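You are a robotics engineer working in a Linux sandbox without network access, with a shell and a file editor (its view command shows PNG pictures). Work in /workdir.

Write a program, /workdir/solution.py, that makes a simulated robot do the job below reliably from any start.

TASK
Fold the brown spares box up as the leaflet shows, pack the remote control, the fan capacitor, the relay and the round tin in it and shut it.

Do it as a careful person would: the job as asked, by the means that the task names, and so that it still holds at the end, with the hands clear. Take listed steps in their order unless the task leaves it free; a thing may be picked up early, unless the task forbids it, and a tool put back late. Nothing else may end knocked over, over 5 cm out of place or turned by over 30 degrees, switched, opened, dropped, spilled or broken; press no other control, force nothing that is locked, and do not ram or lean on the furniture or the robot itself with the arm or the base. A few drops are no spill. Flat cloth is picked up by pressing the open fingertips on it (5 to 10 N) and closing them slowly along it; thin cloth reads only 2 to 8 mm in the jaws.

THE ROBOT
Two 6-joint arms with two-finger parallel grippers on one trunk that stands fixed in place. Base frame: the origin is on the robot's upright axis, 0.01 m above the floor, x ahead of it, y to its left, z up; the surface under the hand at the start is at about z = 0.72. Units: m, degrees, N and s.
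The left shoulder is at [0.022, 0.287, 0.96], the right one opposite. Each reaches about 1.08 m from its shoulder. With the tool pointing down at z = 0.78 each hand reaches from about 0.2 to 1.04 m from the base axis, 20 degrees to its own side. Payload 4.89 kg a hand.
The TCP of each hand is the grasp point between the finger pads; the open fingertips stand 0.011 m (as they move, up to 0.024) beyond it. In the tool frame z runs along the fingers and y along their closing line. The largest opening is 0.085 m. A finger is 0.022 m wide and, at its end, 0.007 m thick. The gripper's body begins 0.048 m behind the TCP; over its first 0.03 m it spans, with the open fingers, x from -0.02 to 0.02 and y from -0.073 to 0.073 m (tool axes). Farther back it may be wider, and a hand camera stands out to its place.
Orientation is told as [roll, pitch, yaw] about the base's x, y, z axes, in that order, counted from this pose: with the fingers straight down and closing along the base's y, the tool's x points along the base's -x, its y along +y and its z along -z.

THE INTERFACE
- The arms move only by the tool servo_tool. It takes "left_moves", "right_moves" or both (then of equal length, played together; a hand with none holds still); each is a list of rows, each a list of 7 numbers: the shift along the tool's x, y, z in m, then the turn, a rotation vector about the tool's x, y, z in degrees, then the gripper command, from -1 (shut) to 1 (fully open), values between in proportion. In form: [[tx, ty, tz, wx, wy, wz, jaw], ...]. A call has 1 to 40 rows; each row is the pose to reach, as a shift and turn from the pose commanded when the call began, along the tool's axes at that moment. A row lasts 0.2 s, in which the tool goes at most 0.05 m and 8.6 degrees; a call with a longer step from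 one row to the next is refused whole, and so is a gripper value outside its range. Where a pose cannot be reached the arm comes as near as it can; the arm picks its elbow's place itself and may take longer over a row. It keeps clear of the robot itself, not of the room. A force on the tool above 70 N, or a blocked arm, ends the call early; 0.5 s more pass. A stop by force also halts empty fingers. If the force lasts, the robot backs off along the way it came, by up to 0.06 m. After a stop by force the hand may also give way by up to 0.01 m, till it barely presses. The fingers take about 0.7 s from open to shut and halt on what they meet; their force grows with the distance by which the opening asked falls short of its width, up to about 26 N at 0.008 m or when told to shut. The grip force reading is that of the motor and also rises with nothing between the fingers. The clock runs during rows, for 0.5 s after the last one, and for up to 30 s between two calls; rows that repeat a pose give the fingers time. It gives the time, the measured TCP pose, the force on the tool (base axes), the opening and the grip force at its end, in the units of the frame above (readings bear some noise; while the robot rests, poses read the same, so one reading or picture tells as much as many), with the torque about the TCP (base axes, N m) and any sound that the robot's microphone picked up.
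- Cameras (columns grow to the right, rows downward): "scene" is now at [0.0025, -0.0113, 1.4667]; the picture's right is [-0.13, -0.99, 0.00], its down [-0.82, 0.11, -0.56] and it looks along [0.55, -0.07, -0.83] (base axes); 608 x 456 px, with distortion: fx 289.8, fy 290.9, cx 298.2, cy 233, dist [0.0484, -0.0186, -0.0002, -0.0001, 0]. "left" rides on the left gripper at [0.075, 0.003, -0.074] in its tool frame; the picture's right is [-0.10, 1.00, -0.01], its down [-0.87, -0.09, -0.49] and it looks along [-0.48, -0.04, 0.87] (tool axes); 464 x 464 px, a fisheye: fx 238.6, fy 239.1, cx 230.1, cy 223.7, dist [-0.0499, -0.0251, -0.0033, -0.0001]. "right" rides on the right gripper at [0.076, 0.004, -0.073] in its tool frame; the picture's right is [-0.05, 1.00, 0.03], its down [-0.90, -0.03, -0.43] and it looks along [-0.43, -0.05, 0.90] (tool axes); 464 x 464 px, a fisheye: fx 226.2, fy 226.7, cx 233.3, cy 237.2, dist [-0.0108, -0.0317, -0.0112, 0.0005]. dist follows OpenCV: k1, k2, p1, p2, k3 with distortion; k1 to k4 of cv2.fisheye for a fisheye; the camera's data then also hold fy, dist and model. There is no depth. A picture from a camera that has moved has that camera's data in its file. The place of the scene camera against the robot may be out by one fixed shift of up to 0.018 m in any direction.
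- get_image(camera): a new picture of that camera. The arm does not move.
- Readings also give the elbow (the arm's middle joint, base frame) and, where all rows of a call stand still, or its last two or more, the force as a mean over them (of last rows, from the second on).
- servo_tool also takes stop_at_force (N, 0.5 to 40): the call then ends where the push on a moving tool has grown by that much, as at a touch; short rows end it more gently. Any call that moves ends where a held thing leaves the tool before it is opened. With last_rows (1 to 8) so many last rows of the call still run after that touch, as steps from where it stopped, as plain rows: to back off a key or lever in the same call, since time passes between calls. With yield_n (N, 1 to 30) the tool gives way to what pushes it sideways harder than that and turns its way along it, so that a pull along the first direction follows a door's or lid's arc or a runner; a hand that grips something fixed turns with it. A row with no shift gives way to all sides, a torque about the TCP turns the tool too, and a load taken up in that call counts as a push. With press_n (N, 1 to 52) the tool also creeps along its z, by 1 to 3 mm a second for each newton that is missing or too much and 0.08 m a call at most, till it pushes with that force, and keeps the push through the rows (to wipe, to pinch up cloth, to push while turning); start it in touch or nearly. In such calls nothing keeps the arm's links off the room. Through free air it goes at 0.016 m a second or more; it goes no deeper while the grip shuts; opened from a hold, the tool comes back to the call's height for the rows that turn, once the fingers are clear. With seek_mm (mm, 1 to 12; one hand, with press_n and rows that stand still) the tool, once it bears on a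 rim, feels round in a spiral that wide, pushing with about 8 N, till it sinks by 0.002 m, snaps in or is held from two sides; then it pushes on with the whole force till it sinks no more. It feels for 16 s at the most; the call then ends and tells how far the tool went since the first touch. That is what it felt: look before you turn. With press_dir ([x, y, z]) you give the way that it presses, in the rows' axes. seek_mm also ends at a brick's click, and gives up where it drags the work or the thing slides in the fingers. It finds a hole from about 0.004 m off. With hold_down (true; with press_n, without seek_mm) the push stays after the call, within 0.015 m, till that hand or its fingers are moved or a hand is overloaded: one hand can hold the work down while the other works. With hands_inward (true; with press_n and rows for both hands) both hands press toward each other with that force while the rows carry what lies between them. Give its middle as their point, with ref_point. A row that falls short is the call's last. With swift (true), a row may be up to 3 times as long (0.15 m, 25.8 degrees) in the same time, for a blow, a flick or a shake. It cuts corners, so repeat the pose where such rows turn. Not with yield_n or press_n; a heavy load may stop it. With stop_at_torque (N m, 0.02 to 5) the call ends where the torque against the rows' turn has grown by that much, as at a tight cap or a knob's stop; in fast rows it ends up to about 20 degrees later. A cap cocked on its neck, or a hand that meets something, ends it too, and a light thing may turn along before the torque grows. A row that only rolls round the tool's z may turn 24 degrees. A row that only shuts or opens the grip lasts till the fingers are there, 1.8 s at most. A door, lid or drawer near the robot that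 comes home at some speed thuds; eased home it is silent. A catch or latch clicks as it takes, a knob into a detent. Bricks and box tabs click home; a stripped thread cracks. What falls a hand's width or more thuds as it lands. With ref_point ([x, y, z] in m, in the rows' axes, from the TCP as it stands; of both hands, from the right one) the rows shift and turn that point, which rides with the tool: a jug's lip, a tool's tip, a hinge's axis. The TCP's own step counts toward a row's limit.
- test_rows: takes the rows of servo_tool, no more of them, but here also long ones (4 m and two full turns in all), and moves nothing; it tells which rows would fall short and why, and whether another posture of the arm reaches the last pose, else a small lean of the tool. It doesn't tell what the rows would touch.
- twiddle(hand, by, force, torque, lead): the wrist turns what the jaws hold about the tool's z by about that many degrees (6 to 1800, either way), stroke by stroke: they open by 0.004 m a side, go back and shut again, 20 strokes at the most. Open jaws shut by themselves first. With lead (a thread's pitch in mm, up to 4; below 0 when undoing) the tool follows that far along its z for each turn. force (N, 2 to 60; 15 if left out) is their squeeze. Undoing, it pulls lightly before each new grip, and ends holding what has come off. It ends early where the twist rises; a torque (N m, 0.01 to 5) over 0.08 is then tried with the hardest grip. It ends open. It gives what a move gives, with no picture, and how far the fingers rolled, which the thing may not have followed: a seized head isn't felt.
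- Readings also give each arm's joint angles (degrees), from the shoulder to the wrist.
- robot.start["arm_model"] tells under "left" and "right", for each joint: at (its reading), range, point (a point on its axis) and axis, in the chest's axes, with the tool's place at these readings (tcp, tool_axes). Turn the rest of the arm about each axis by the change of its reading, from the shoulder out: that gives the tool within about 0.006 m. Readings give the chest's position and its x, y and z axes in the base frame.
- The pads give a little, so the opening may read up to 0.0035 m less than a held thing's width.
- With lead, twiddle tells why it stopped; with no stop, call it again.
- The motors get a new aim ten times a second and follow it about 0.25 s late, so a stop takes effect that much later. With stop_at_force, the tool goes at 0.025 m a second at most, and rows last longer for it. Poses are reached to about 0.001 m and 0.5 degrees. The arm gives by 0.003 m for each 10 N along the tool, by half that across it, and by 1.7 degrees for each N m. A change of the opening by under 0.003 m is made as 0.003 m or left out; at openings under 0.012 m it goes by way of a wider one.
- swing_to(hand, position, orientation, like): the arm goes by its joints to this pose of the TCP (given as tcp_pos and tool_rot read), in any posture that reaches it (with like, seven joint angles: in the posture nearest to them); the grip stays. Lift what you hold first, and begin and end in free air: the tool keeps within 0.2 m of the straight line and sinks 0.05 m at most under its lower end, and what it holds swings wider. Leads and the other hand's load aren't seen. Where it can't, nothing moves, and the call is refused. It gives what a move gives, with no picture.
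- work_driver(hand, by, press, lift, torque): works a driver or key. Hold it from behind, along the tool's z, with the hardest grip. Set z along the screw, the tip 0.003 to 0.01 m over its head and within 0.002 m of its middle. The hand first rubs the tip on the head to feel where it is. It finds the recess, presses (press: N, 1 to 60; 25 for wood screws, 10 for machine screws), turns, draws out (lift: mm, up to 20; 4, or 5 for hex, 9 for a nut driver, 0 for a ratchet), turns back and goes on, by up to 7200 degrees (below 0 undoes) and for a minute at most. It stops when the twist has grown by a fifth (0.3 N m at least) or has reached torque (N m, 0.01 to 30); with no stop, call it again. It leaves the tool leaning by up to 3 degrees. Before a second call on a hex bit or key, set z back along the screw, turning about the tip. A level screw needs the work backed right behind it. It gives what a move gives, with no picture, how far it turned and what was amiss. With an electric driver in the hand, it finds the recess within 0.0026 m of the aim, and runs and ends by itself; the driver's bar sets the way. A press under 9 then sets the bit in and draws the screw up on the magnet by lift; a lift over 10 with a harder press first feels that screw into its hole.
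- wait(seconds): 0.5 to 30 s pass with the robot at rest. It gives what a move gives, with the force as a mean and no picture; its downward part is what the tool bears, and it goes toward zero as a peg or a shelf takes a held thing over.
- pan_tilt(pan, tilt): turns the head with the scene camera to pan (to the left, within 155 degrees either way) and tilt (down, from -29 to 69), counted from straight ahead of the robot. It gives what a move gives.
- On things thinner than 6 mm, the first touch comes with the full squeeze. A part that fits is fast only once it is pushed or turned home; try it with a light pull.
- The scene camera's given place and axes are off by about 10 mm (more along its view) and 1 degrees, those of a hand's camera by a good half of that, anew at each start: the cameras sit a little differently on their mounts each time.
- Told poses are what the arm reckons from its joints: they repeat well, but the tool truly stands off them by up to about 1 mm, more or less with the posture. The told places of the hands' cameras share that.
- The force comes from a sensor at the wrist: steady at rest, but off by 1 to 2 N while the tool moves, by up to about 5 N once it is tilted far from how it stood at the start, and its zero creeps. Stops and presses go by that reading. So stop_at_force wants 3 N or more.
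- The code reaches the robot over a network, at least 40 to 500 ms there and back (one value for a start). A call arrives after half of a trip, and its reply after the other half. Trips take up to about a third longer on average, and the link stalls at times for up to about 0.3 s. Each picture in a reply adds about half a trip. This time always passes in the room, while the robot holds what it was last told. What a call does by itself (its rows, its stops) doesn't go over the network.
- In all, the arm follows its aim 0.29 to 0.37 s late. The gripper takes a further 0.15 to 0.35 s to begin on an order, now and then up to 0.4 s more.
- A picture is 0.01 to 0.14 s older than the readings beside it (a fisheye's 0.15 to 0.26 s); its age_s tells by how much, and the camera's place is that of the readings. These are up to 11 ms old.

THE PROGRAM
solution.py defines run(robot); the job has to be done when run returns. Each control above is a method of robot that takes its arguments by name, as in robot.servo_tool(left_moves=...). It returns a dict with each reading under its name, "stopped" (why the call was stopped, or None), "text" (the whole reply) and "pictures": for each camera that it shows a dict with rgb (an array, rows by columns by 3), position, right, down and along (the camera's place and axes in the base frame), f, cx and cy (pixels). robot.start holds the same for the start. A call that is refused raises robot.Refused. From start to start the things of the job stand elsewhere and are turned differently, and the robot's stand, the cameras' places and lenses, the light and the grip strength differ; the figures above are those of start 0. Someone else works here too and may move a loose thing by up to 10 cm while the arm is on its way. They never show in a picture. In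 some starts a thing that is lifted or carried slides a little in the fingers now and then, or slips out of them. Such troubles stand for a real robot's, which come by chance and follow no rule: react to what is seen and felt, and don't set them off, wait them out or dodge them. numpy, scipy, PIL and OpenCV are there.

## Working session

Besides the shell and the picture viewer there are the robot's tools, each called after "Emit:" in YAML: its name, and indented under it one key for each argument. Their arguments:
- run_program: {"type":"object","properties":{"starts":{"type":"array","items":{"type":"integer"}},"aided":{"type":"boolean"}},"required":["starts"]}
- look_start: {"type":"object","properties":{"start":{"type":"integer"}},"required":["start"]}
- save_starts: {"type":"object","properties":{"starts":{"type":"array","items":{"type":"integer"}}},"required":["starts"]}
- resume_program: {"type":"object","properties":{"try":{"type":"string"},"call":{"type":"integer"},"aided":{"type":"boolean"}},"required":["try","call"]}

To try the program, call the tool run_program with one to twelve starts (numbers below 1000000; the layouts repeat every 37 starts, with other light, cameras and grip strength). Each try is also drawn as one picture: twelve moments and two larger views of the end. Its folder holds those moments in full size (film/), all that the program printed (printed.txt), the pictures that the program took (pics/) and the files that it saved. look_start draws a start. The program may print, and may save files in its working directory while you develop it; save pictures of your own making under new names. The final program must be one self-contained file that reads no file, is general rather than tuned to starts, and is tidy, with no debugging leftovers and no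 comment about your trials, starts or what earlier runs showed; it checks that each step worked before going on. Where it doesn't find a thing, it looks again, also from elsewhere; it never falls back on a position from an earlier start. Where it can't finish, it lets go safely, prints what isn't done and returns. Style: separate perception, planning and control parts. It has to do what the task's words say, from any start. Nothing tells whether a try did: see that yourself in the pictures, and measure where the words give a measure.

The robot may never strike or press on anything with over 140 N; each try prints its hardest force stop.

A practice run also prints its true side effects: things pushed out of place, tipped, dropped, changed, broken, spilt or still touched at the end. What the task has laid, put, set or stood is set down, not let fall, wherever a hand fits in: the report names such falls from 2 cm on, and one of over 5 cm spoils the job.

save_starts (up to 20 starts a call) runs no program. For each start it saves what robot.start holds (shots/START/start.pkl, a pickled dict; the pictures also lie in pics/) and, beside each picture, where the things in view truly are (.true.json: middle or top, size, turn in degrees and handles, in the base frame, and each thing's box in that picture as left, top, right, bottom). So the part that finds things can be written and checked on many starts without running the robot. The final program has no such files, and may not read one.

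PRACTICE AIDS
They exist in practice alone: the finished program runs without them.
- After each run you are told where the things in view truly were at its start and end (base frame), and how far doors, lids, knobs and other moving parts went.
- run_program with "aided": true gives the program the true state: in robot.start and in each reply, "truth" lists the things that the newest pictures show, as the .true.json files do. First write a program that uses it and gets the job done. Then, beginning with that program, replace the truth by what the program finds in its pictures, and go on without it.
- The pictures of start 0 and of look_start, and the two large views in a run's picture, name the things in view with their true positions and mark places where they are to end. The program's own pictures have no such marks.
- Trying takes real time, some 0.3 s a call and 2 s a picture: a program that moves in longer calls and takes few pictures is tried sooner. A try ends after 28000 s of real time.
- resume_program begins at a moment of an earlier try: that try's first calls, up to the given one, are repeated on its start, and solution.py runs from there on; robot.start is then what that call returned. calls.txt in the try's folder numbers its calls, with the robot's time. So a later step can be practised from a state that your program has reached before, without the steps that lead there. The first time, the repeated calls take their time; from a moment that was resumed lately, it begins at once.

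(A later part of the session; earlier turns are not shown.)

View /workdir/v/a.png

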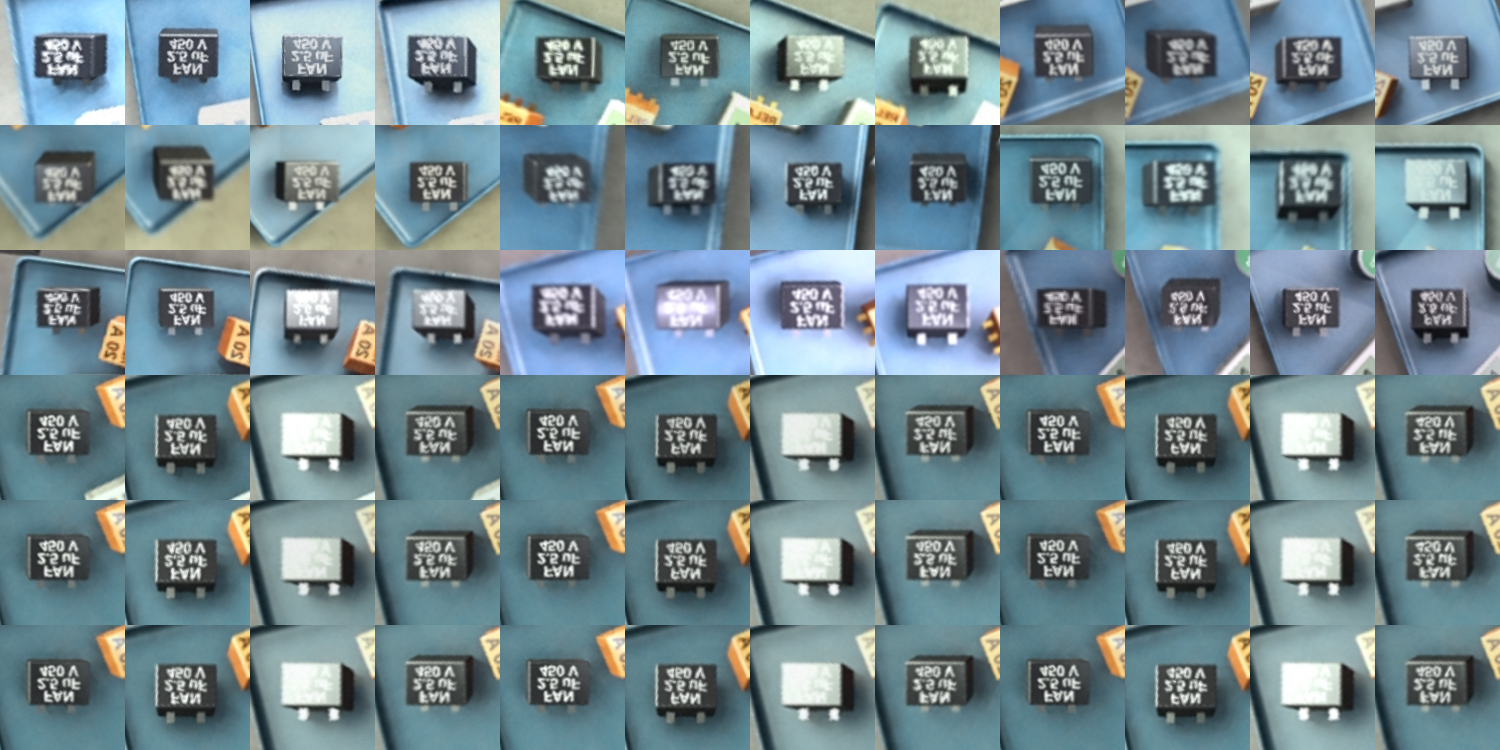

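```bash
cd /workdir && wc -l src/*.py && cat src/2_items.py && cat src/6_job.py
```

```text
  365 src/0_model.py
  303 src/1_perception.py
   87 src/2_items.py
  321 src/3_strokes.py
  253 src/4_planner.py
  115 src/5_control.py
  401 src/6_job.py
 1845 total


CELL, SEARCH_REACH, GOOD_MATCH = 1.5, 210.0, 0.85


def top_outline(kind, yaw, scale=1.0):
    """Points round an item's top and the normals there, both as complex numbers."""
    if kind.round:
        normals = np.exp(2j * np.pi * np.arange(80) / 80)
        points = normals * kind.size[0] / 2
    else:
        normals = np.repeat([1, 1j, -1, -1j], 20)
        square = normals * (1 + 1j * np.tile(np.linspace(-0.92, 0.92, 20), 4)) / 2
        points = square.real * kind.size[0] + 1j * square.imag * kind.size[1]
    spin = np.exp(1j * np.radians(yaw))
    return points * spin * scale, normals * spin


class Plan:
    """Pictures laid onto a level plane round a point: their colours against the table's, and their edges."""

    def __init__(self, views, middle, reach):
        self.points = middle + grid((-reach, reach), (-reach, reach), 0, CELL)
        colours, edges, count = [], 0.0, 0
        for view in views:
            shades, seen = view.values(np.log(view.rgb + 15), self.points)
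            slopes = np.gradient(shades, CELL, axis=1) + 1j * np.gradient(shades, CELL, axis=0)
            edges = edges + seen * (slopes ** 2).sum(2) / ((abs(slopes) ** 2).sum(2) + 0.06 ** 2)
            colours.append(np.where(seen[..., None], shades - np.median(shades[seen], 0), np.inf))
            count = count + seen
        edges = edges / np.maximum(count, len(views) * 0.7)
        self.edges = np.float32(np.dstack([edges.real, edges.imag]))
        darker = np.maximum(count - 1, 0)[None, ..., None] // 2
        self.colours = np.nan_to_num(np.take_along_axis(np.sort(colours, 0), darker, 0)[0], posinf=0)

    def tint(self, kind):
        """How well the colour round each point suits an item, from -1 to 1."""
        return cv2.blur(np.tanh(self.colours @ kind.colour), (17, 17))

    def search(self, kind, allowed):
        """The allowed place and the yaw that suit an item best, and how well its colour does there."""
        tint, matches = self.tint(kind), []
        for yaw in range(0, 1 if kind.round else 180, 3):
            points, normals = top_outline(kind, yaw)
            kernel = np.zeros((91, 91), complex)
            np.add.at(kernel, tuple(np.int32(np.round([points.imag / CELL, points.real / CELL])) + 45), normals ** 2)
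            fits = sum(cv2.filter2D(self.edges[..., i], -1, part) for i, part in enumerate((kernel.real, kernel.imag)))
            scores = np.where(allowed, fits / len(points) + tint / 2, -9)
            best = np.unravel_index(scores.argmax(), scores.shape)
            matches.append((scores[best], yaw, best))
        _, yaw, best = max(matches)
        return self.points[best], yaw, tint[best]

    def edge_fit(self, kind, x, y, yaw, scale):
        """How well an item's outline follows the edges, up to 1."""
        points, normals = top_outline(kind, yaw, scale)
        pixels = (np.c_[points.real + x, points.imag + y] - self.points[0, 0, :2]) / CELL
        return (sample(self.edges, pixels[None])[0] @ (1, -1j) * normals ** 2).real.mean()

    def match(self, kind, allowed):
        """The block of the best match of an item, and its score."""
        def misfit(values):
            return 5 * (values[3] - 1) ** 2 - self.edge_fit(kind, *values)

        (x, y, top), yaw, tint = self.search(kind, allowed)
        simplex = (x, y, yaw, 1) + np.diag([1.5, 1.5, 3, 0.04], -1)[:, :4]
        best = minimize(misfit, simplex[0], method="Nelder-Mead", options={"initial_simplex": simplex, "xatol": 0.02})
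        x, y, yaw, scale = best.x
        size = np.multiply(kind.size, scale)
        return Block(Frame(np.array([x, y, top - size[2] / 2]), turn(Z, yaw)), size), tint / 2 - best.fun


def find_items(views, names, floor):
    """The blocks of those of some items that lie round a point of a level floor."""
    items, allowed = {}, True
    for name in names:
        plan = Plan(views, floor + Z * ITEMS[name].size, SEARCH_REACH)
        item, score = plan.match(ITEMS[name], allowed)
        SCORES[name] = score
        if score > GOOD_MATCH:
            items[name] = item
            allowed &= (abs(item.frame.inverse()(plan.points)) > item.size / 2 + 10).any(2)
    return items
SCORES={}

def confirm_item(view, name, item):
    return None


# ======================================================================================
# The job
# ======================================================================================

ATTEMPTS, LOOKS, TOUCH = 3, 3, 4.0
SURVEY = {LEFT: (((-50, 110, 290), -60), ((-30, 50, 280), 60), ((-190, 200, 230), 0)),
          RIGHT: (((-20, -90, 280), 60), ((-40, -120, 270), -60), ((-110, -260, 240), 0))}


def require(condition, trouble):
    if not condition:
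        raise Failed(trouble)


class Worker:
    """The skills that the steps share: seeing the box, holding it, sliding it and making strokes."""

    def __init__(self, robot):
        self.hands = Hands(robot)
        self.box = self.planner = None
        self.holds, self.items, self.packed = {}, {}, []

    def travel(self, hand, goal, may_park=True):
        """Takes a hand to a pose; the other one makes way unless it holds the box."""
        other, start = OTHER[hand], self.hands.measured(hand).jaws(self.hands.aim[hand].w)
        has_room = gap(Arm(hand, goal).body, self.hands.arm(other).body) > -ARM_GAP
        route = has_room and self.planner.route(hand, start, goal, self.box, self.hands.arm(other))
        if not route:
            if other in self.holds or not may_park:
                raise Blocked(f"the {hand} hand has no free way")
            self.travel(other, self.planner.parking(other, [start, goal]), False)
            return self.travel(hand, goal, False)
        self.hands.follow(hand, route)
        if np.linalg.norm(route[-1].p - goal.p) > 1:
            self.hands.play({hand: [goal]})

    def gets_to(self, hand, goal):
        """Takes a hand to a pose if it can get there, and tells so."""
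        with contextlib.suppress(Blocked):
            self.travel(hand, goal)
            return True
        return False

    def make_way(self, hand, *other_poses):
        """Parks a hand, unless it holds the box."""
        parking = self.planner.parking(hand, [self.hands.aim[OTHER[hand]], *other_poses])
        if hand not in self.holds and np.linalg.norm(self.hands.aim[hand].p - parking.p) > 30:
            self.gets_to(hand, parking)

    def perform(self, **strokes):
        """Makes the moves of one hand, or of both together."""
        rise = 0.0
        for moves in zip(*strokes.values()):
            paths = {hand: [self.box.frame(pose.shifted(z=rise)) for pose in move.poses]
                     for hand, move in zip(strokes, moves)}
            self.hands.play(paths, moves[0].speed)
            self.box = self.box.changed(**moves[0].folds)
            if moves[0].dwell:
                self.hands.wait(moves[0].dwell)
            if moves[0].gauges:
                rise = lowest(self.hands.measured(*strokes)) - self.box["z"] - CARD

    def stroke(self, hand, moves):
        self.travel(hand, self.box.frame(moves[0].poses[0]))
        self.perform(**{hand: moves})

    def view_from(self, hand, eye, target, roll=None):
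        """A picture from about an eye point, or None where the hand can't get there."""
        self.make_way(OTHER[hand])
        roll = self.hands.arm(hand).roll if roll is None else roll
        pose = self.planner.viewpoint(hand, eye, target, roll, self.box, self.hands.arm(OTHER[hand]))
        return self.hands.view(hand) if pose and self.gets_to(hand, pose) else None

    def sightings(self, hand, *unknown):
        """Looks at the box from one side after another; yields each time its place and the creases are seen."""
        loose = [name for name in PANELS if abs(self.box[name]) > 2 and not (self.box.locked and name in ROLLED)]
        self.make_way(OTHER[hand])
        poses = self.planner.best_viewpoints(hand, self.hands.aim[hand], self.box, unknown, self.hands.arm(OTHER[hand]))
        for _ in itertools.islice((pose for pose in poses if self.gets_to(hand, pose)), LOOKS):
            found = locate(self.box, self.hands.view(hand), loose, unknown)
            if found:
                self.box = found
                yield found

    def look(self, hand):
        require(any(self.sightings(hand)), "the box is not to be seen")

    def let_go(self, *hands):
        for hand in hands:
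            hold = self.holds.pop(hand, None)
            if hold:
                self.hands.ease(hand)
                if hold[0].poses[0].w:
                    self.hands.grip(hand, hold[0].poses[0].w)
                self.hands.play({hand: [self.hands.aim[hand].shifted(z=15)]})

    def take_hold(self, hand, hold):
        """Sets a hand on the box, without bearing down yet."""
        self.let_go(hand)
        self.stroke(hand, hold)
        self.holds[hand] = hold

    def slide(self, place):
        """Slides the box to a place: by a wall once one stands, till then with fingertips pressed on it."""
        for hand in (RIGHT, LEFT):
            hold = self.planner.carrying_hold(hand, grips(self.box) or LOW_HOLDS[hand], self.box, place)
            if hold:
                break
        require(hold, "the box can't be slid")
        self.let_go(*HANDS)
        self.make_way(OTHER[hand])
        self.take_hold(hand, hold)
        if grips(self.box):
            self.hands.play({hand: [passed.frame(hold[-1].poses[-1]) for passed in slide_path(self.box, place)]}, 50)
        else:
            self.hands.press(hand, 14)
            self.hands.press(hand, 14, [self.hands.aim[hand].shifted(*place.frame.o - self.box.frame.o)])
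        self.box = place

    def prepare(self, force, *ways):
        """Brings the box to where a way fits and holds it down there. Gives the working hand and the strokes.

        The first phase of a way names the working hand first and the holding one second.
        """
        for phase, *_ in ways:
            _, holder = phase
            phase[holder] = sorted(phase[holder], key=lambda hold: hold is not self.holds.get(holder))
        place, (pair, *later) = self.planner.stage(self.box, ways)
        (worker, moves), (holder, hold) = pair.items()
        if place is not self.box or self.holds.get(holder) is not hold:
            if place is not self.box:
                self.slide(place)
            self.let_go(worker)
            if self.holds.get(holder) is not hold:
                self.take_hold(holder, hold)
            self.hands.press(holder, force)
            self.look(worker)
            require(remoteness(self.box, place) < 15, "the box isn't where it was expected")
        return worker, moves, *later

    def prepare_free(self, phase):
        """Brings the box to where some strokes fit and leaves it free there. Gives the strokes."""
        place, (strokes,) = self.planner.stage(self.box, [[phase]])
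        if place is not self.box:
            self.slide(place)
        self.let_go(*HANDS)
        self.look(next(iter(strokes)))
        require(remoteness(self.box, place) < 15, "the box isn't where it was expected")
        return strokes.values()

    def withdraw(self, hand):
        """Lets go of whatever a hand holds or touches, and backs it off."""
        self.hands.aim_as_measured(hand)
        pose = self.hands.aim[hand]
        height = pose.tip[2] - self.box["z"]
        if hand == self.hands.carrier:
            self.hands.carrier = None
            self.hands.play({hand: [pose.shifted(z=-height)]}, 20, stop_at_force=TOUCH)
        elif hand in self.holds or min(height - 30, self.box.clearance(self.hands.arm(hand).balls)) > 30:
            return self.let_go(hand)
        self.hands.play({hand: [self.hands.aim[hand].backed(3)]})
        self.hands.loosen(hand)
        self.hands.play({hand: [within_reach(hand, self.hands.aim[hand].backed(60))]}, 40)

    def recover(self, trouble):
        """Frees both hands after some trouble, and notes a place of the box that blocked one."""
        if isinstance(trouble, Blocked):
            self.planner.awkward.append(self.box)
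        for hand in sorted(HANDS, key=self.holds.__contains__) if self.box else ():
            with contextlib.suppress(Failed, self.hands.robot.Refused):
                self.withdraw(hand)


class Job(Worker):
    """The steps, in the leaflet's order. Each raises Failed unless it is seen or felt to have worked."""

    def steps(self):
        def both(label, step):
            return [(label.format(side), functools.partial(step, side)) for side in (RIGHT, LEFT)]

        return [("find the blank", self.survey),
                *both("fold up the {} side", self.fold_side),
                *both("fold in the {} front ear", self.fold_front_ear),
                ("fold up the front wall", self.fold_front_wall),
                ("roll the front wall over and lock it", self.lock_front_wall),
                *both("fold in the {} back ear", self.fold_back_ear),
                ("fold up the back wall", self.fold_back_wall),
                *both("fold in the lid's {} wing", self.fold_wing),
                ("fold in the lid's flap", self.fold_flap),
                *((f"pack the {name}", functools.partial(self.pack, name)) for name in ITEMS),
                ("shut the box", self.shut)]

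    def glance(self):
        """Finds blank and leaflet roughly, turning the head where they are not in sight."""
        views = [self.hands.view(camera) for camera in (LEFT, RIGHT, "scene")]
        matches = [find_blank(view, TABLE_GUESS) for view in views]
        for pan in (35, -35, 0):
            if max(score for score, _ in matches) < 0.45:
                self.hands.robot.pan_tilt(pan=pan, tilt=50)
                views.append(self.hands.view("scene"))
                matches.append(find_blank(views[-1], TABLE_GUESS))
        (score, box), view = max(zip(matches, views), key=lambda match: match[0][0] + 0.1 * match[1].fisheye)
        require(score > 0.4, "the blank is not to be seen")
        self.box, _ = fit(box, [view], dict(x=20, y=20, z=20, yaw=5))
        self.planner = Planner(self.box, find_leaflet(views, self.box), None)
        return views

    def survey(self):
        """Measures the blank from several sides, which also shows how the cameras truly sit."""
        overviews = self.glance()
        views = [self.view_from(hand, *self.box.frame([eye, (0, -SIGN[hand] * 40, 0)]), roll)
                 for hand in HANDS for eye, roll in SURVEY[hand]]
        views = [view for view in views if view]
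        mounts = [self.hands.mounts[hand] for hand in HANDS]
        box, shares = fit(search_box(self.box, views[0]), views, dict(x=20, y=20, z=20, yaw=5), mounts, (20, 10, 5, 3, 3))
        require(min(shares) > 0.5, "the pictures of the blank don't agree")
        fit(box, overviews[2:], {}, [self.hands.mounts["scene"]], (20, 10, 5, 3))
        views += overviews
        self.box, self.planner = box, Planner(box, find_leaflet(views, box), find_tray(views, box))

    def check_fold(self, hand, name, least):
        """Looks at a crease till it is seen folded, at about the angle expected or at one seen before."""
        angles = [self.box[name]]
        for box in self.sightings(hand, name):
            if box[name] >= least and min(abs(box[name] - angle) for angle in angles) < 7:
                return
            angles.append(box[name])
        self.box = self.box.changed(**{name: np.median(angles[-LOOKS:])})
        raise Failed("the fold isn't seen to have stayed")

    def fold(self, name, least, force, *ways):
        hand, moves = self.prepare(force, *ways)
        self.stroke(hand, moves)
        self.check_fold(hand, name, least)

    def fold_side(self, side):
        self.fold(f"{side}_side", 78, 48, *([{hand: side_strokes(self.box, side, hand), holder: LOW_HOLDS[holder]}]
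                                            for hand, holder in OTHER.items()))

    def fold_front_ear(self, side):
        name = f"{side}_front_ear"
        self.fold(name, 72, 30, [{RIGHT: ear_strokes(self.box, name), LEFT: BACK_HOLDS}])

    def fold_front_wall(self):
        if self.box["front_wall"] < 14:
            self.stroke(RIGHT, *self.prepare_free({RIGHT: tipping_strokes(self.box)}))
            self.check_fold(RIGHT, "front_wall", 14)
        self.fold("front_wall", 42, 30, [{RIGHT: front_wall_strokes(), LEFT: BACK_HOLDS}])

    def lock_front_wall(self):
        ways = [[{RIGHT: roll_strokes(yaw), LEFT: BACK_HOLDS}, {LEFT: top_holds(yaw), RIGHT: [tab_stroke(yaw, lean)]}]
                for lean in (0, 15, -15, 30, -30) for yaw in (180, 0)]
        _, roll, lock = self.prepare(30, *ways)
        self.hands.clicks, tabs = 0, lock[RIGHT]
        self.stroke(RIGHT, roll)
        self.holds[RIGHT] = wall_grip(tabs[0].poses[0].R)
        for _ in range(ATTEMPTS):
            self.hands.loosen(RIGHT, 4)
            self.perform(right=tabs[:2])
            if self.hands.measured(RIGHT).w < 11:
                break
        self.take_hold(LEFT, lock[LEFT])
        self.hands.press(LEFT, 38)
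        for _ in range(ATTEMPTS):
            self.perform(right=tabs[2:])
            if self.hands.clicks >= 2:
                break
        self.let_go(LEFT, RIGHT)
        if not self.hands.clicks:
            self.box = self.box.changed(front_wall=52, wall_top=50, inner_wall=62)
        self.check_fold(RIGHT, "front_wall", 84)
        self.box = self.box.changed(**ROLLED, locked=True)

    def fold_back_ear(self, side):
        name = f"{side}_back_ear"
        self.fold(name, 80, 25, [{LEFT: ear_strokes(self.box, name), RIGHT: WALL_GRIPS}])

    def fold_back_wall(self):
        _, moves = self.prepare(25, [{LEFT: back_wall_strokes(self.box), RIGHT: WALL_GRIPS}])
        self.travel(LEFT, self.box.frame(moves[0].poses[0].shifted(z=10)))
        self.hands.ease(RIGHT)
        level = self.hands.aim[RIGHT]
        edge = self.box.frame((0, WALL_FRONT, 0))
        tipping = [Frame.about(edge, self.box.frame.R[:, 0], angle)(level) for angle in range(0, 9, 2)]
        self.hands.play({RIGHT: tipping})
        self.perform(left=moves[:2])
        self.hands.play({RIGHT: tipping[::-1]})
        self.hands.press(RIGHT, 25)
        self.perform(left=moves[2:])
        self.check_fold(LEFT, "back_wall", 30)

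    def fold_wing(self, side):
        name = f"{side}_wing"
        if self.box[name] < 45:
            self.fold(name, 45, 25, [{LEFT: wing_strokes(self.box, side), RIGHT: WALL_GRIPS}])
        self.fold(name, 88, 25, [{LEFT: wing_squeezes(self.box, side), RIGHT: WALL_GRIPS}])

    def fold_flap(self):
        self.fold("flap", 50, 25, [{LEFT: flap_strokes(self.box), RIGHT: WALL_GRIPS}])

    def search_items(self):
        """Finds the items still to be packed in pictures from all round the tray."""
        require(self.planner.tray, "the tray is not to be seen")
        middle = self.planner.tray.frame.o
        views = [self.view_from(RIGHT, middle + (110 * cos(way), 110 * sin(way), 230), middle) for way in (90, 0, -90, 180)]
        wanted = [name for name in ITEMS if name not in self.packed]
        self.items = find_items([view for view in views if view], wanted, self.planner.tray)
        require(self.items, "no item is to be seen")

    def next_grasps(self):
        """The first item that has room for the fingers, and its roomiest grasps."""
        options = {name: list(grasps(name, item, [other for other in self.items.items() if other[0] != name]))
                   for name, item in self.items.items()}
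        rooms = {name: max(room for room, _, _ in options[name]) for name in options}
        name = max(rooms, key=lambda name: min(rooms[name], 3))
        return name, [option for option in options[name] if option[0] > rooms[name] - 1]

    def pick_up(self, hand, name, pick):
        """Takes an item, if it still lies where it was seen. Gives the pose in which it was taken."""
        self.travel(hand, pick.backed(SAFE_HEIGHT - 10).jaws(MAX_OPENING))
        item = confirm_item(self.hands.view(hand), name, self.items[name])
        require(item, f"the {name} isn't where it was")
        pick = item.frame(self.items[name].frame.inverse()(pick))
        self.hands.play({hand: [pick.backed(25)]}, still=2)
        self.hands.play({hand: [pick]}, stop_at_force=1.5 * TOUCH)
        require(self.hands.measured(hand).p[2] < pick.p[2] + 4, "a finger met something")
        self.hands.grip(hand, 0)
        require(5 < pick.w - self.hands.measured(hand).w < 26, "the fingers didn't close on it")
        return pick

    def set_down(self, hand, pose):
        """Lowers a carried item until it touches. Lets go of it if that is near a pose, and tells so."""
        self.travel(hand, pose.backed(SAFE_HEIGHT - 10).jaws(0))
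        self.hands.play({hand: [pose.backed(-4).jaws(0)]}, 20, stop_at_force=TOUCH)
        landed = self.hands.measured(hand).p[2] < pose.p[2] + 12
        if landed:
            self.hands.carrier = None
            self.hands.loosen(hand)
        self.hands.play({hand: [self.hands.aim[hand].backed(30)]})
        return landed

    def pack_one(self):
        self.let_go(*HANDS)
        self.look(RIGHT)
        if not self.items:
            self.search_items()
        name, options = self.next_grasps()
        place, hand, pick, put = self.planner.transfer(self.box, options)
        if place is not self.box:
            self.slide(place)
            self.let_go(*HANDS)
            self.look(hand)
        self.make_way(OTHER[hand], pick, self.box.frame(put))
        pick = self.pick_up(hand, name, pick)
        self.hands.carrier = hand
        if not self.set_down(hand, self.box.frame(put)):
            self.set_down(hand, pick)
            raise Failed("something is in the way in the box")
        self.packed.append(name)
        del self.items[name]

    def pack(self, name):
        try:
            while name not in self.packed:
                self.pack_one()
        except Failed:
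            self.items = {}
            raise

    def shut(self):
        lid, tuck = self.prepare_free({LEFT: lid_strokes(self.box), RIGHT: tuck_strokes(self.box)})
        self.stroke(RIGHT, tuck[:1])
        self.stroke(LEFT, lid[:3])
        self.perform(right=tuck[1:3])
        self.perform(left=lid[3:4], right=tuck[3:4])
        self.perform(right=tuck[4:])
        self.perform(left=lid[4:])
        self.check_fold(RIGHT, "lid", 86)


def attempt(job, label, step):
    """Tries a step until it has worked. Tells whether it has."""
    for _ in range(ATTEMPTS):
        try:
            step()
            job.planner.awkward.clear()
            return True
        except (Failed, job.hands.robot.Refused) as trouble:
            print(f"{label}: {trouble}")
            job.recover(trouble)
    return False


def run(robot):
    job = Job(robot)
    left_to_do = job.steps()
    while left_to_do and attempt(job, *left_to_do[0]):
        del left_to_do[0]
    print("Not done: " + "; ".join(label for label, _ in left_to_do) if left_to_do else "The box is packed and shut.")
```

```bash
cd /workdir && cat src/5_control.py && cat src/0_model.py
```

```text
# ======================================================================================
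# Control
# ======================================================================================

ROW_TIME, ROW_TURN, CALL_ROWS, CALL_TURN = 0.2, 8.0, 40, 150.0
LANDING_FORCE = 12.0


def blend(pose, other, share):
    return Pose(pose.p + (other.p - pose.p) * share, pose.R @ turn(turn_between(pose.R, other.R), share), other.w)


def in_rows(stations, speed, flowing):
    """Spreads stations, each a pose for every moving hand, over rows; flowing rows may pass them by."""
    lengths = [max(max(np.linalg.norm(after[hand].p - pose.p) / (speed * ROW_TIME),
                       np.linalg.norm(turn_between(pose.R, after[hand].R)) / ROW_TURN, 1e-3)
                   for hand, pose in before.items()) for before, after in zip(stations, stations[1:])]
    times = np.cumsum([0, *(lengths if flowing else np.ceil(lengths))])
    rows = []
    for at in np.interp(steps(0, times[-1], 1), times, range(len(times))):
        leg = int(np.ceil(at - 1e-6)) - 1
        rows.append({hand: blend(pose, stations[leg + 1][hand], at - leg) for hand, pose in stations[leg].items()})
    return rows


class Hands:
    """Moves the two hands through poses in the base frame and takes their pictures."""

    def __init__(self, robot):
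        self.robot, self.reading, self.clicks = robot, robot.start, 0
        self.aim = {hand: self.measured(hand) for hand in HANDS}
        self.mounts = {camera: np.zeros(6) for camera in (*HANDS, "scene")}
        self.pressing, self.carrier = set(), None

    def measured(self, hand):
        R = Rotation.from_euler("xyz", self.reading[f"{hand}_tool_rot"], degrees=True).as_matrix() @ DOWN
        opening = np.clip(self.reading[f"{hand}_grip_width"] * 1000, 0, MAX_OPENING)
        return Pose(np.array(self.reading[f"{hand}_tcp_pos"]) * 1000, R, opening)

    def arm(self, hand):
        return Arm(hand, self.measured(hand))

    def aim_as_measured(self, *hands):
        for hand in hands:
            self.aim[hand] = self.measured(hand).jaws(self.aim[hand].w)

    def row(self, hand, pose):
        aim = self.aim[hand]
        jaw = np.clip(2 * pose.w / MAX_OPENING - 1, -1, 1)
        return [float(value) for value in (*aim.R.T @ (pose.p - aim.p) / 1000, *turn_between(aim.R, pose.R), jaw)]

    def play(self, paths, speed=60.0, still=1, flowing=False, **options):
        """Moves hands through equally many poses each. Tells whether a stop_at_force ended it."""
        stations = [{hand: self.aim[hand] for hand in paths}] + [dict(zip(paths, at)) for at in zip(*paths.values())]
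        rows = in_rows(stations, speed, flowing) + stations[-1:] * still
        while rows:
            call = list(itertools.takewhile(
                lambda row: all(np.linalg.norm(self.row(*item)[3:6]) < CALL_TURN for item in row.items()),
                rows[:CALL_ROWS]))
            moves = {f"{hand}_moves": [self.row(hand, row[hand]) for row in call] for hand in paths}
            self.reading = self.robot.servo_tool(**moves, **options)
            text, done = self.reading["text"], len(call)
            self.clicks += "".join(re.findall(r"heard:.*", text)).count("click")
            self.aim.update(call[-1])
            if self.reading["stopped"] or "out of reach" in text:
                self.aim_as_measured(*HANDS)
                if "left the tool" not in text:
                    if not self.reading["stopped"]:
                        raise Blocked("a pose was out of reach")
                    if "stop_at_force" in options:
                        return True
                    raise Failed(self.reading["stopped"])
                if self.carrier:
                    self.carrier = None
                    raise Failed("the item slipped out of the fingers")
                done = int((re.findall(r"stopped in row (\d+)", text) or [done])[0])
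            rows = rows[done:]
        return False

    def follow(self, hand, route):
        """Flies along a route through free air and comes to rest."""
        self.play({hand: route[:1]}, 120, still=0)
        self.play({hand: route[1:]}, 220, still=2, flowing=True)
        self.aim_as_measured(hand)

    def grip(self, hand, opening):
        self.play({hand: [self.aim[hand].jaws(opening)]})

    def loosen(self, hand, by=8.0):
        self.grip(hand, min(MAX_OPENING, self.measured(hand).w + by))

    def press(self, hand, force, path=None):
        """Bears down with a force, along a path if one is given, and keeps it up afterwards."""
        if hand not in self.pressing and force > LANDING_FORCE:
            self.press(hand, LANDING_FORCE)
        self.play({hand: path or [self.aim[hand]]}, 40, still=5, press_n=force, hold_down=True,
                  press_dir=[float(value) for value in -self.aim[hand].R[2]])
        self.aim_as_measured(*HANDS)
        self.pressing.add(hand)

    def ease(self, hand):
        """Ends a press, but stays in touch."""
        if hand in self.pressing:
            self.press(hand, 2)
            self.pressing.remove(hand)

    def wait(self, seconds):
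        self.reading = self.robot.wait(seconds=seconds)

    def view(self, camera):
        self.wait(0.5)
        picture = self.robot.get_image(camera=camera)["pictures"][camera]
        return View(picture, np.vstack([self.arm(hand).balls for hand in HANDS]), self.mounts[camera])
"""Folds a mailer box from its flat blank, packs four items into it and shuts it.

Lengths are in millimetres, angles in degrees, forces in newtons. The box frame has its origin on
the table under the middle of the base panel, y toward the lid and z up.
"""
import contextlib
import functools
import itertools
import re
from typing import NamedTuple

import cv2
import numpy as np
from scipy.optimize import least_squares, minimize
from scipy.spatial.distance import cdist
from scipy.spatial.transform import Rotation

LEFT, RIGHT = HANDS = ("left", "right")
OTHER = {LEFT: RIGHT, RIGHT: LEFT}
SIGN = {LEFT: -1, RIGHT: 1}
X, Y, Z = np.eye(3)


class Failed(Exception):
    """A move or a step did not go as planned."""


class Blocked(Failed):
    """An arm can't get to where it should."""


# ======================================================================================
# Models: frames, the robot and the box
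# ======================================================================================

def turn(axis, degrees):
    """The rotation matrix about a unit axis."""
    return cv2.Rodrigues(np.asarray(axis, float) * np.radians(degrees))[0]


def turn_between(R, other):
    """The rotation vector, in the axes of R, that takes R to the other axes."""
    return Rotation.from_matrix(R.T @ other).as_rotvec(degrees=True)


def swing(direction, other):
    """The shortest rotation vector that takes a direction to the other."""
    return unit(np.cross(direction, other)) * np.degrees(np.arccos(np.clip(direction @ other, -1, 1)))


def sin(degrees):
    return np.sin(np.radians(degrees))


def cos(degrees):
    return np.cos(np.radians(degrees))


def unit(vectors):
    return vectors / (np.linalg.norm(vectors, axis=-1, keepdims=True) + 1e-12)


def steps(start, end, size):
    """Evenly spaced values after start, up to and including end."""
    return np.linspace(start, end, int(np.ceil(abs(end - start) / size)) + 1)[1:]


class Pose(NamedTuple):
    """A hand: the place of its TCP, its axes and its opening."""
    p: np.ndarray
    R: np.ndarray
    w: float

    def shifted(self, x=0.0, y=0.0, z=0.0):
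        return self._replace(p=self.p + (x, y, z))

    def backed(self, distance):
        return self._replace(p=self.p - self.R[:, 2] * distance)

    def jaws(self, opening):
        return self._replace(w=opening)

    @property
    def tip(self):
        return self.p + self.R[:, 2] * finger_length(self.w)


class Frame(NamedTuple):
    """A rigid transform."""
    o: np.ndarray
    R: np.ndarray

    @staticmethod
    def about(point, axis, degrees):
        R = turn(axis, degrees)
        return Frame(point - R @ point, R)

    def __call__(self, thing):
        if isinstance(thing, Pose):
            return Pose(self.o + self.R @ thing.p, self.R @ thing.R, thing.w)
        if isinstance(thing, Frame):
            return Frame(self.o + self.R @ thing.o, self.R @ thing.R)
        return self.o + np.asarray(thing, float) @ self.R.T

    def inverse(self):
        return Frame(-self.R.T @ self.o, self.R.T)


class Block(NamedTuple):
    """A cuboid about the origin of a frame."""
    frame: Frame
    size: np.ndarray

    def grown(self, margin):
        return self._replace(size=self.size + 2 * np.asarray(margin))

    def clearance(self, balls):
        beyond = abs(self.frame.inverse()(balls[:, :3])) - self.size / 2
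        return (np.linalg.norm(np.maximum(beyond, 0), axis=1) + np.minimum(beyond.max(1), 0) - balls[:, 3]).min()


DOWN = np.diag([-1.0, 1.0, -1.0])
SHOULDER = {LEFT: np.array([60.0, 420.0, 960.0]), RIGHT: np.array([60.0, -420.0, 960.0])}
UPPER_ARM, FOREARM, WRIST_OFFSET, WRIST_LINK, TOOL_LENGTH = 425.0, 392.0, 134.0, 100.0, 242.0
FINGER_HALF_WIDTH, FINGER_THICKNESS = 11.0, 7.0
CAMERA_PLACE = np.array([75.0, 0.0, -74.0])
CAMERA_AXIS, CLEAR_SIGHT = unit(np.array([[-0.46, 0.0, 0.89], [-0.3, 0.0, 0.95]]))
MAX_OPENING = 85.0


def axes(yaw=0.0, lean=0.0, toward=0.0):
    """Tool axes: pointing down, yawed, then the wrist leaned toward a compass direction."""
    return turn((-sin(toward), cos(toward), 0), lean) @ turn(Z, yaw) @ DOWN


def finger_length(opening):
    """How far the fingertips stand beyond the TCP."""
    return np.sqrt(57.5 ** 2 - (opening / 2 - 5.5) ** 2) - 33.0


def tip_at(point, R, opening=0.0, spot=(0.0, 0.0)):
    """The pose that puts a spot of the fingertips (tool x, y from their middle) on a point."""
    return Pose(np.asarray(point, float) - R @ (*spot, finger_length(opening)), R, opening)


def ball_row(start, end, radius, count):
    along = np.arange(count)[:, None] / (count - 1)
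    return np.hstack([start + along * np.subtract(end, start), np.full((count, 1), radius)])


def hidden(eye, rays, balls):
    """Which rays from an eye pass through or close by balls, other than those round the eye itself."""
    centres, radii = balls[:, :3] - eye, balls[:, 3] + 7
    distances = np.linalg.norm(centres, axis=1)
    apart = distances > radii + 18
    return (rays @ unit(centres[apart]).T > np.sqrt(1 - (radii / distances)[apart] ** 2)).any(1)


def gap(balls, others):
    return (cdist(balls[:, :3], others[:, :3]) - balls[:, 3:] - others[:, 3]).min()


@functools.lru_cache(maxsize=None)
def hand_balls(opening):
    """Balls (x, y, z, radius; tool frame) along the pads' edges, and round the rest of the hand."""
    tip, y, shut = finger_length(opening), opening / 2, 1 - opening / MAX_OPENING
    pads, links = [], []
    for x in (-1, 1):
        pads += [ball_row((x * 10.5, y + d, tip - 0.5), (x * 10.5, y + d, tip - 37), 0.5, 12) for d in (0.5, 6)]
        links.append(ball_row((x * 13.5, y + 7.7, tip - 44.5), (x * 13.5, 13.2, -77.5), 6, 6))
        links.append(ball_row((x * 7, y + 25.7, tip - 51), (x * 7, 62 - 7 * shut, 24 * shut - 87), 6.5, 5))
    pads, links = (np.vstack(part + [balls * (1, -1, 1, 1) for balls in part]) for part in (pads, links))
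    palm, body = ball_row((0, -20, -68), (0, 20, -68), 20, 3), ball_row((0, 0, -100), (0, 0, -270), 40, 7)
    camera = [(81, -8, -84, 24), (81, 8, -84, 24), (55, 0, -105, 18)]
    connector = ball_row((-42, 0, -122), (-42, 0, -158), 14, 3)
    return pads, np.vstack([links, palm, body, camera, connector])


def placed(balls, pose):
    return np.hstack([balls[:, :3] @ pose.R.T + pose.p, balls[:, 3:]])


class Arm:
    """An arm's posture for a tool pose in the base frame."""

    def __init__(self, hand, pose):
        side, shoulder, along = -SIGN[hand], SHOULDER[hand], pose.R[:, 2]
        wrist = pose.p - TOOL_LENGTH * along
        self.outward = unit((wrist - shoulder) * (1, 1, 0))
        radius = (wrist - shoulder) @ self.outward
        ahead = turn(Z, side * np.degrees(np.arcsin(min(1, WRIST_OFFSET / radius)))) @ self.outward
        inward = side * np.array([ahead[1], -ahead[0], 0])
        link = unit(side * np.cross(inward, along))
        second = wrist - WRIST_LINK * link
        first = second - WRIST_OFFSET * inward
        span = np.linalg.norm(first - shoulder)
        bend = np.clip((UPPER_ARM ** 2 + span ** 2 - FOREARM ** 2) / (2 * UPPER_ARM * span), -1, 1)
        rise = np.arctan2((first - shoulder)[2], (first - shoulder) @ ahead) + np.arccos(bend)
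        elbow = shoulder + UPPER_ARM * (np.cos(rise) * ahead + np.sin(rise) * Z)
        self.roll = side * np.degrees(np.arctan2(-link @ pose.R[:, 1], -link @ pose.R[:, 0]))
        self.far_slack = UPPER_ARM + FOREARM - span
        self.near_slack = min(span - 200, radius - 275)
        self.pads, hand_rest = (placed(balls, pose) for balls in hand_balls(round(pose.w)))
        self.body = np.vstack([
            hand_rest, ball_row(second - 25 * link, wrist, 42, 4), ball_row(first - 20 * inward, second, 42, 5),
            ball_row(first + 7 * inward, elbow + 7 * inward, 42, 10), ball_row(elbow, elbow + 150 * inward, 62, 3),
            ball_row(elbow + 138 * inward, shoulder + 138 * inward, 86, 8)])
        self.balls = np.vstack([self.pads, self.body])


class Panel(NamedTuple):
    """A panel of the flat blank; a positive angle about its crease folds it inward."""
    parent: str
    crease: tuple
    axis: tuple
    outline: np.ndarray


def outline(corners, x=1, y=1):
    """An outline, mirrored as asked and still counter-clockwise."""
    return np.array(corners, float)[::x * y] * (x, y)


def strip(half_width, start, end):
    return outline([(-half_width, start), (half_width, start), (half_width, end), (-half_width, end)])


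CARD = 3.0
HALF_WIDTH, HALF_DEPTH, WALL = 96.5, 71.5, 53.1
SIDE_END, FRONT_END, LID_START, LID_END, WING_START, INNER_START = 68.1, 182.5, 124.6, 257.9, 92.0, 131.3
TAB_MIDDLE, TAB_HALF_WIDTH = 53.0, 22.0
SIDE = [(HALF_WIDTH, -SIDE_END), (149.7, -SIDE_END), (149.7, SIDE_END), (HALF_WIDTH, SIDE_END)]
EAR = [(98.9, SIDE_END), (148.7, SIDE_END), (148.7, 108), (138.7, 127), (98.9, 127)]
WING = [(WING_START, 130), (110, 134), (120, 143), (130, 160), (136.5, 182), (136.5, 232), (WING_START, 251)]
FLAP = [(-86.5, LID_END), (86.5, LID_END), (74.5, 302), (-74.5, 302)]
PANELS = {
    "base": Panel("", (0, 0), (0, 0), strip(HALF_WIDTH, -HALF_DEPTH, HALF_DEPTH)),
    "left_side": Panel("base", (-HALF_WIDTH, 0), (0, 1), outline(SIDE, -1)),
    "right_side": Panel("base", (HALF_WIDTH, 0), (0, -1), outline(SIDE)),
    "left_front_ear": Panel("left_side", (0, -SIDE_END), (-1, 0), outline(EAR, -1, -1)),
    "right_front_ear": Panel("right_side", (0, -SIDE_END), (-1, 0), outline(EAR, 1, -1)),
    "front_wall": Panel("base", (0, -HALF_DEPTH), (-1, 0), strip(98, -LID_START, -HALF_DEPTH)),
    "wall_top": Panel("front_wall", (0, -LID_START), (-1, 0), strip(94, -INNER_START, -LID_START)),
    "inner_wall": Panel("wall_top", (0, -INNER_START), (-1, 0), strip(94, -FRONT_END, -INNER_START)),
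    "left_back_ear": Panel("left_side", (0, SIDE_END), (1, 0), outline(EAR, -1)),
    "right_back_ear": Panel("right_side", (0, SIDE_END), (1, 0), outline(EAR)),
    "back_wall": Panel("base", (0, HALF_DEPTH), (1, 0), strip(98, HALF_DEPTH, LID_START)),
    "lid": Panel("back_wall", (0, LID_START), (1, 0), strip(WING_START, LID_START, LID_END)),
    "left_wing": Panel("lid", (-WING_START, 0), (0, 1), outline(WING, -1)),
    "right_wing": Panel("lid", (WING_START, 0), (0, -1), outline(WING)),
    "flap": Panel("lid", (0, LID_END), (1, 0), outline(FLAP)),
}


def edge_lines(corners):
    """The lines (a, b, c) of an outline's edges, a x + b y + c > 0 outside, repeated to one count."""
    normals = unit((np.roll(corners, -1, 0) - corners)[:, ::-1] * (1, -1))
    return np.resize(np.c_[normals, -(normals * corners).sum(1)], (len(WING), 3))


def edge_samples():
    """Points along all edges of the flat blank: their panels' numbers, their places and outward directions."""
    rows = []
    for number, (name, panel) in enumerate(PANELS.items()):
        for start, end, line in zip(panel.outline, np.roll(panel.outline, -1, 0), EDGE_LINES[name]):
            count = int(np.linalg.norm(end - start) / 7)
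            rows += [(number, *(start + (end - start) * (i + 0.5) / count), CARD / 2, *line[:2], 0)
                     for i in range(count)]
    rows = np.array(rows)
    rows = rows[(rows[:, 2] > 1 - FRONT_END) | (abs(abs(rows[:, 1]) - TAB_MIDDLE) > TAB_HALF_WIDTH)]
    return rows[:, 0].astype(int), rows[:, 1:4], rows[:, 4:]


EDGE_LINES = {name: edge_lines(panel.outline) for name, panel in PANELS.items()}
EDGE_PANELS, EDGE_POINTS, EDGE_OUTWARD = edge_samples()


def edges_beyond(crease):
    """The numbers of the edge points that turn with a crease."""
    def turns(name):
        return bool(name) and (name == crease or turns(PANELS[name].parent))

    return np.flatnonzero(np.array([turns(name) for name in PANELS])[EDGE_PANELS])


class Box:
    """The box: its place (x, y, z, yaw) in the base frame, the angle of each crease, and whether its tabs are locked."""

    def __init__(self, **state):
        self.state = {**dict.fromkeys(PANELS, 0.0), **state}

    def __getitem__(self, name):
        return self.state[name]

    def changed(self, **state):
        return Box(**{**self.state, **state})

    @property
    def locked(self):
        return self.state.get("locked", False)

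    def frame(self):
        return Frame(np.array([self["x"], self["y"], self["z"]]), turn(Z, self["yaw"]))

    def panel(self, name):
        """The transform from the flat blank to a folded panel, in the box frame."""
        parent, crease, axis, _ = PANELS[name]
        fold = Frame.about(np.array([*crease, CARD / 2]), (*axis, 0), self[name])
        return self.panel(parent)(fold) if parent else fold

    def panel_frames(self):
        """The origins and axes of all panels in the base frame."""
        frames = [self.frame(self.panel(name)) for name in PANELS]
        return np.array([frame.o for frame in frames]), np.array([frame.R for frame in frames])

    def rim(self, offsets=0.0, edges=slice(None)):
        """Edge points in the base frame, offset along the axes of their panels."""
        origins, rotations = (part[EDGE_PANELS[edges]] for part in self.panel_frames)
        return origins + np.einsum("nij,nj->ni", rotations, EDGE_POINTS[edges] + offsets)

    def planes(self):
        """Normals and offsets of the planes round each panel: its edges, then its two faces."""
        origins, rotations = self.panel_frames
        faces = [(0, 0, 1, -CARD), (0, 0, -1, 0)]
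        flat = np.array([np.vstack([np.insert(lines, 2, 0, 1), faces]) for lines in EDGE_LINES.values()])
        normals = flat[..., :3] @ rotations.transpose(0, 2, 1)
        return normals, flat[..., 3] - (normals * origins[:, None]).sum(-1)

    def clearance(self, balls):
        """The least distance from some balls to the card."""
        normals, offsets = self.planes
        outside = np.maximum(normals @ balls[:, :3].T + offsets[..., None], 0)
        return (np.hypot(outside[:, :-2].max(1), outside[:, -2:].max(1)) - balls[:, 3]).min()

    def depth(self, origin, rays):
        """How far each ray goes until it meets the card."""
        normals, offsets = self.planes
        slopes = normals @ rays.T + 1e-9
        crossings = -(normals @ origin + offsets)[..., None] / slopes
        enter = np.where(slopes < 0, crossings, 0).max(1)
        leave = np.where(slopes > 0, crossings, np.inf).min(1)
        return np.where(enter < leave, enter, np.inf).min(0)


class Kind(NamedTuple):
    """What an item is like, and its place in the box.

    Pins may stand off its usual size along y; its colour weighs red, green and blue against the table's.
    """
    size: tuple
    pins: float
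    colour: tuple
    slot: tuple
    round: bool = False


ITEMS = {
    "remote control": Kind((38.5, 117, 18), 0, (3, 0, 1), (0, 38)),
    "fan capacitor": Kind((47.5, 35, 20), 8, (0, -2, -2), (-55, -23)),
    "relay": Kind((34, 29, 21), 8, (3, 0, -3), (2, -23)),
    "round tin": Kind((40, 40, 19), 0, (-3, 6, -3), (56, -23), True),
}
```

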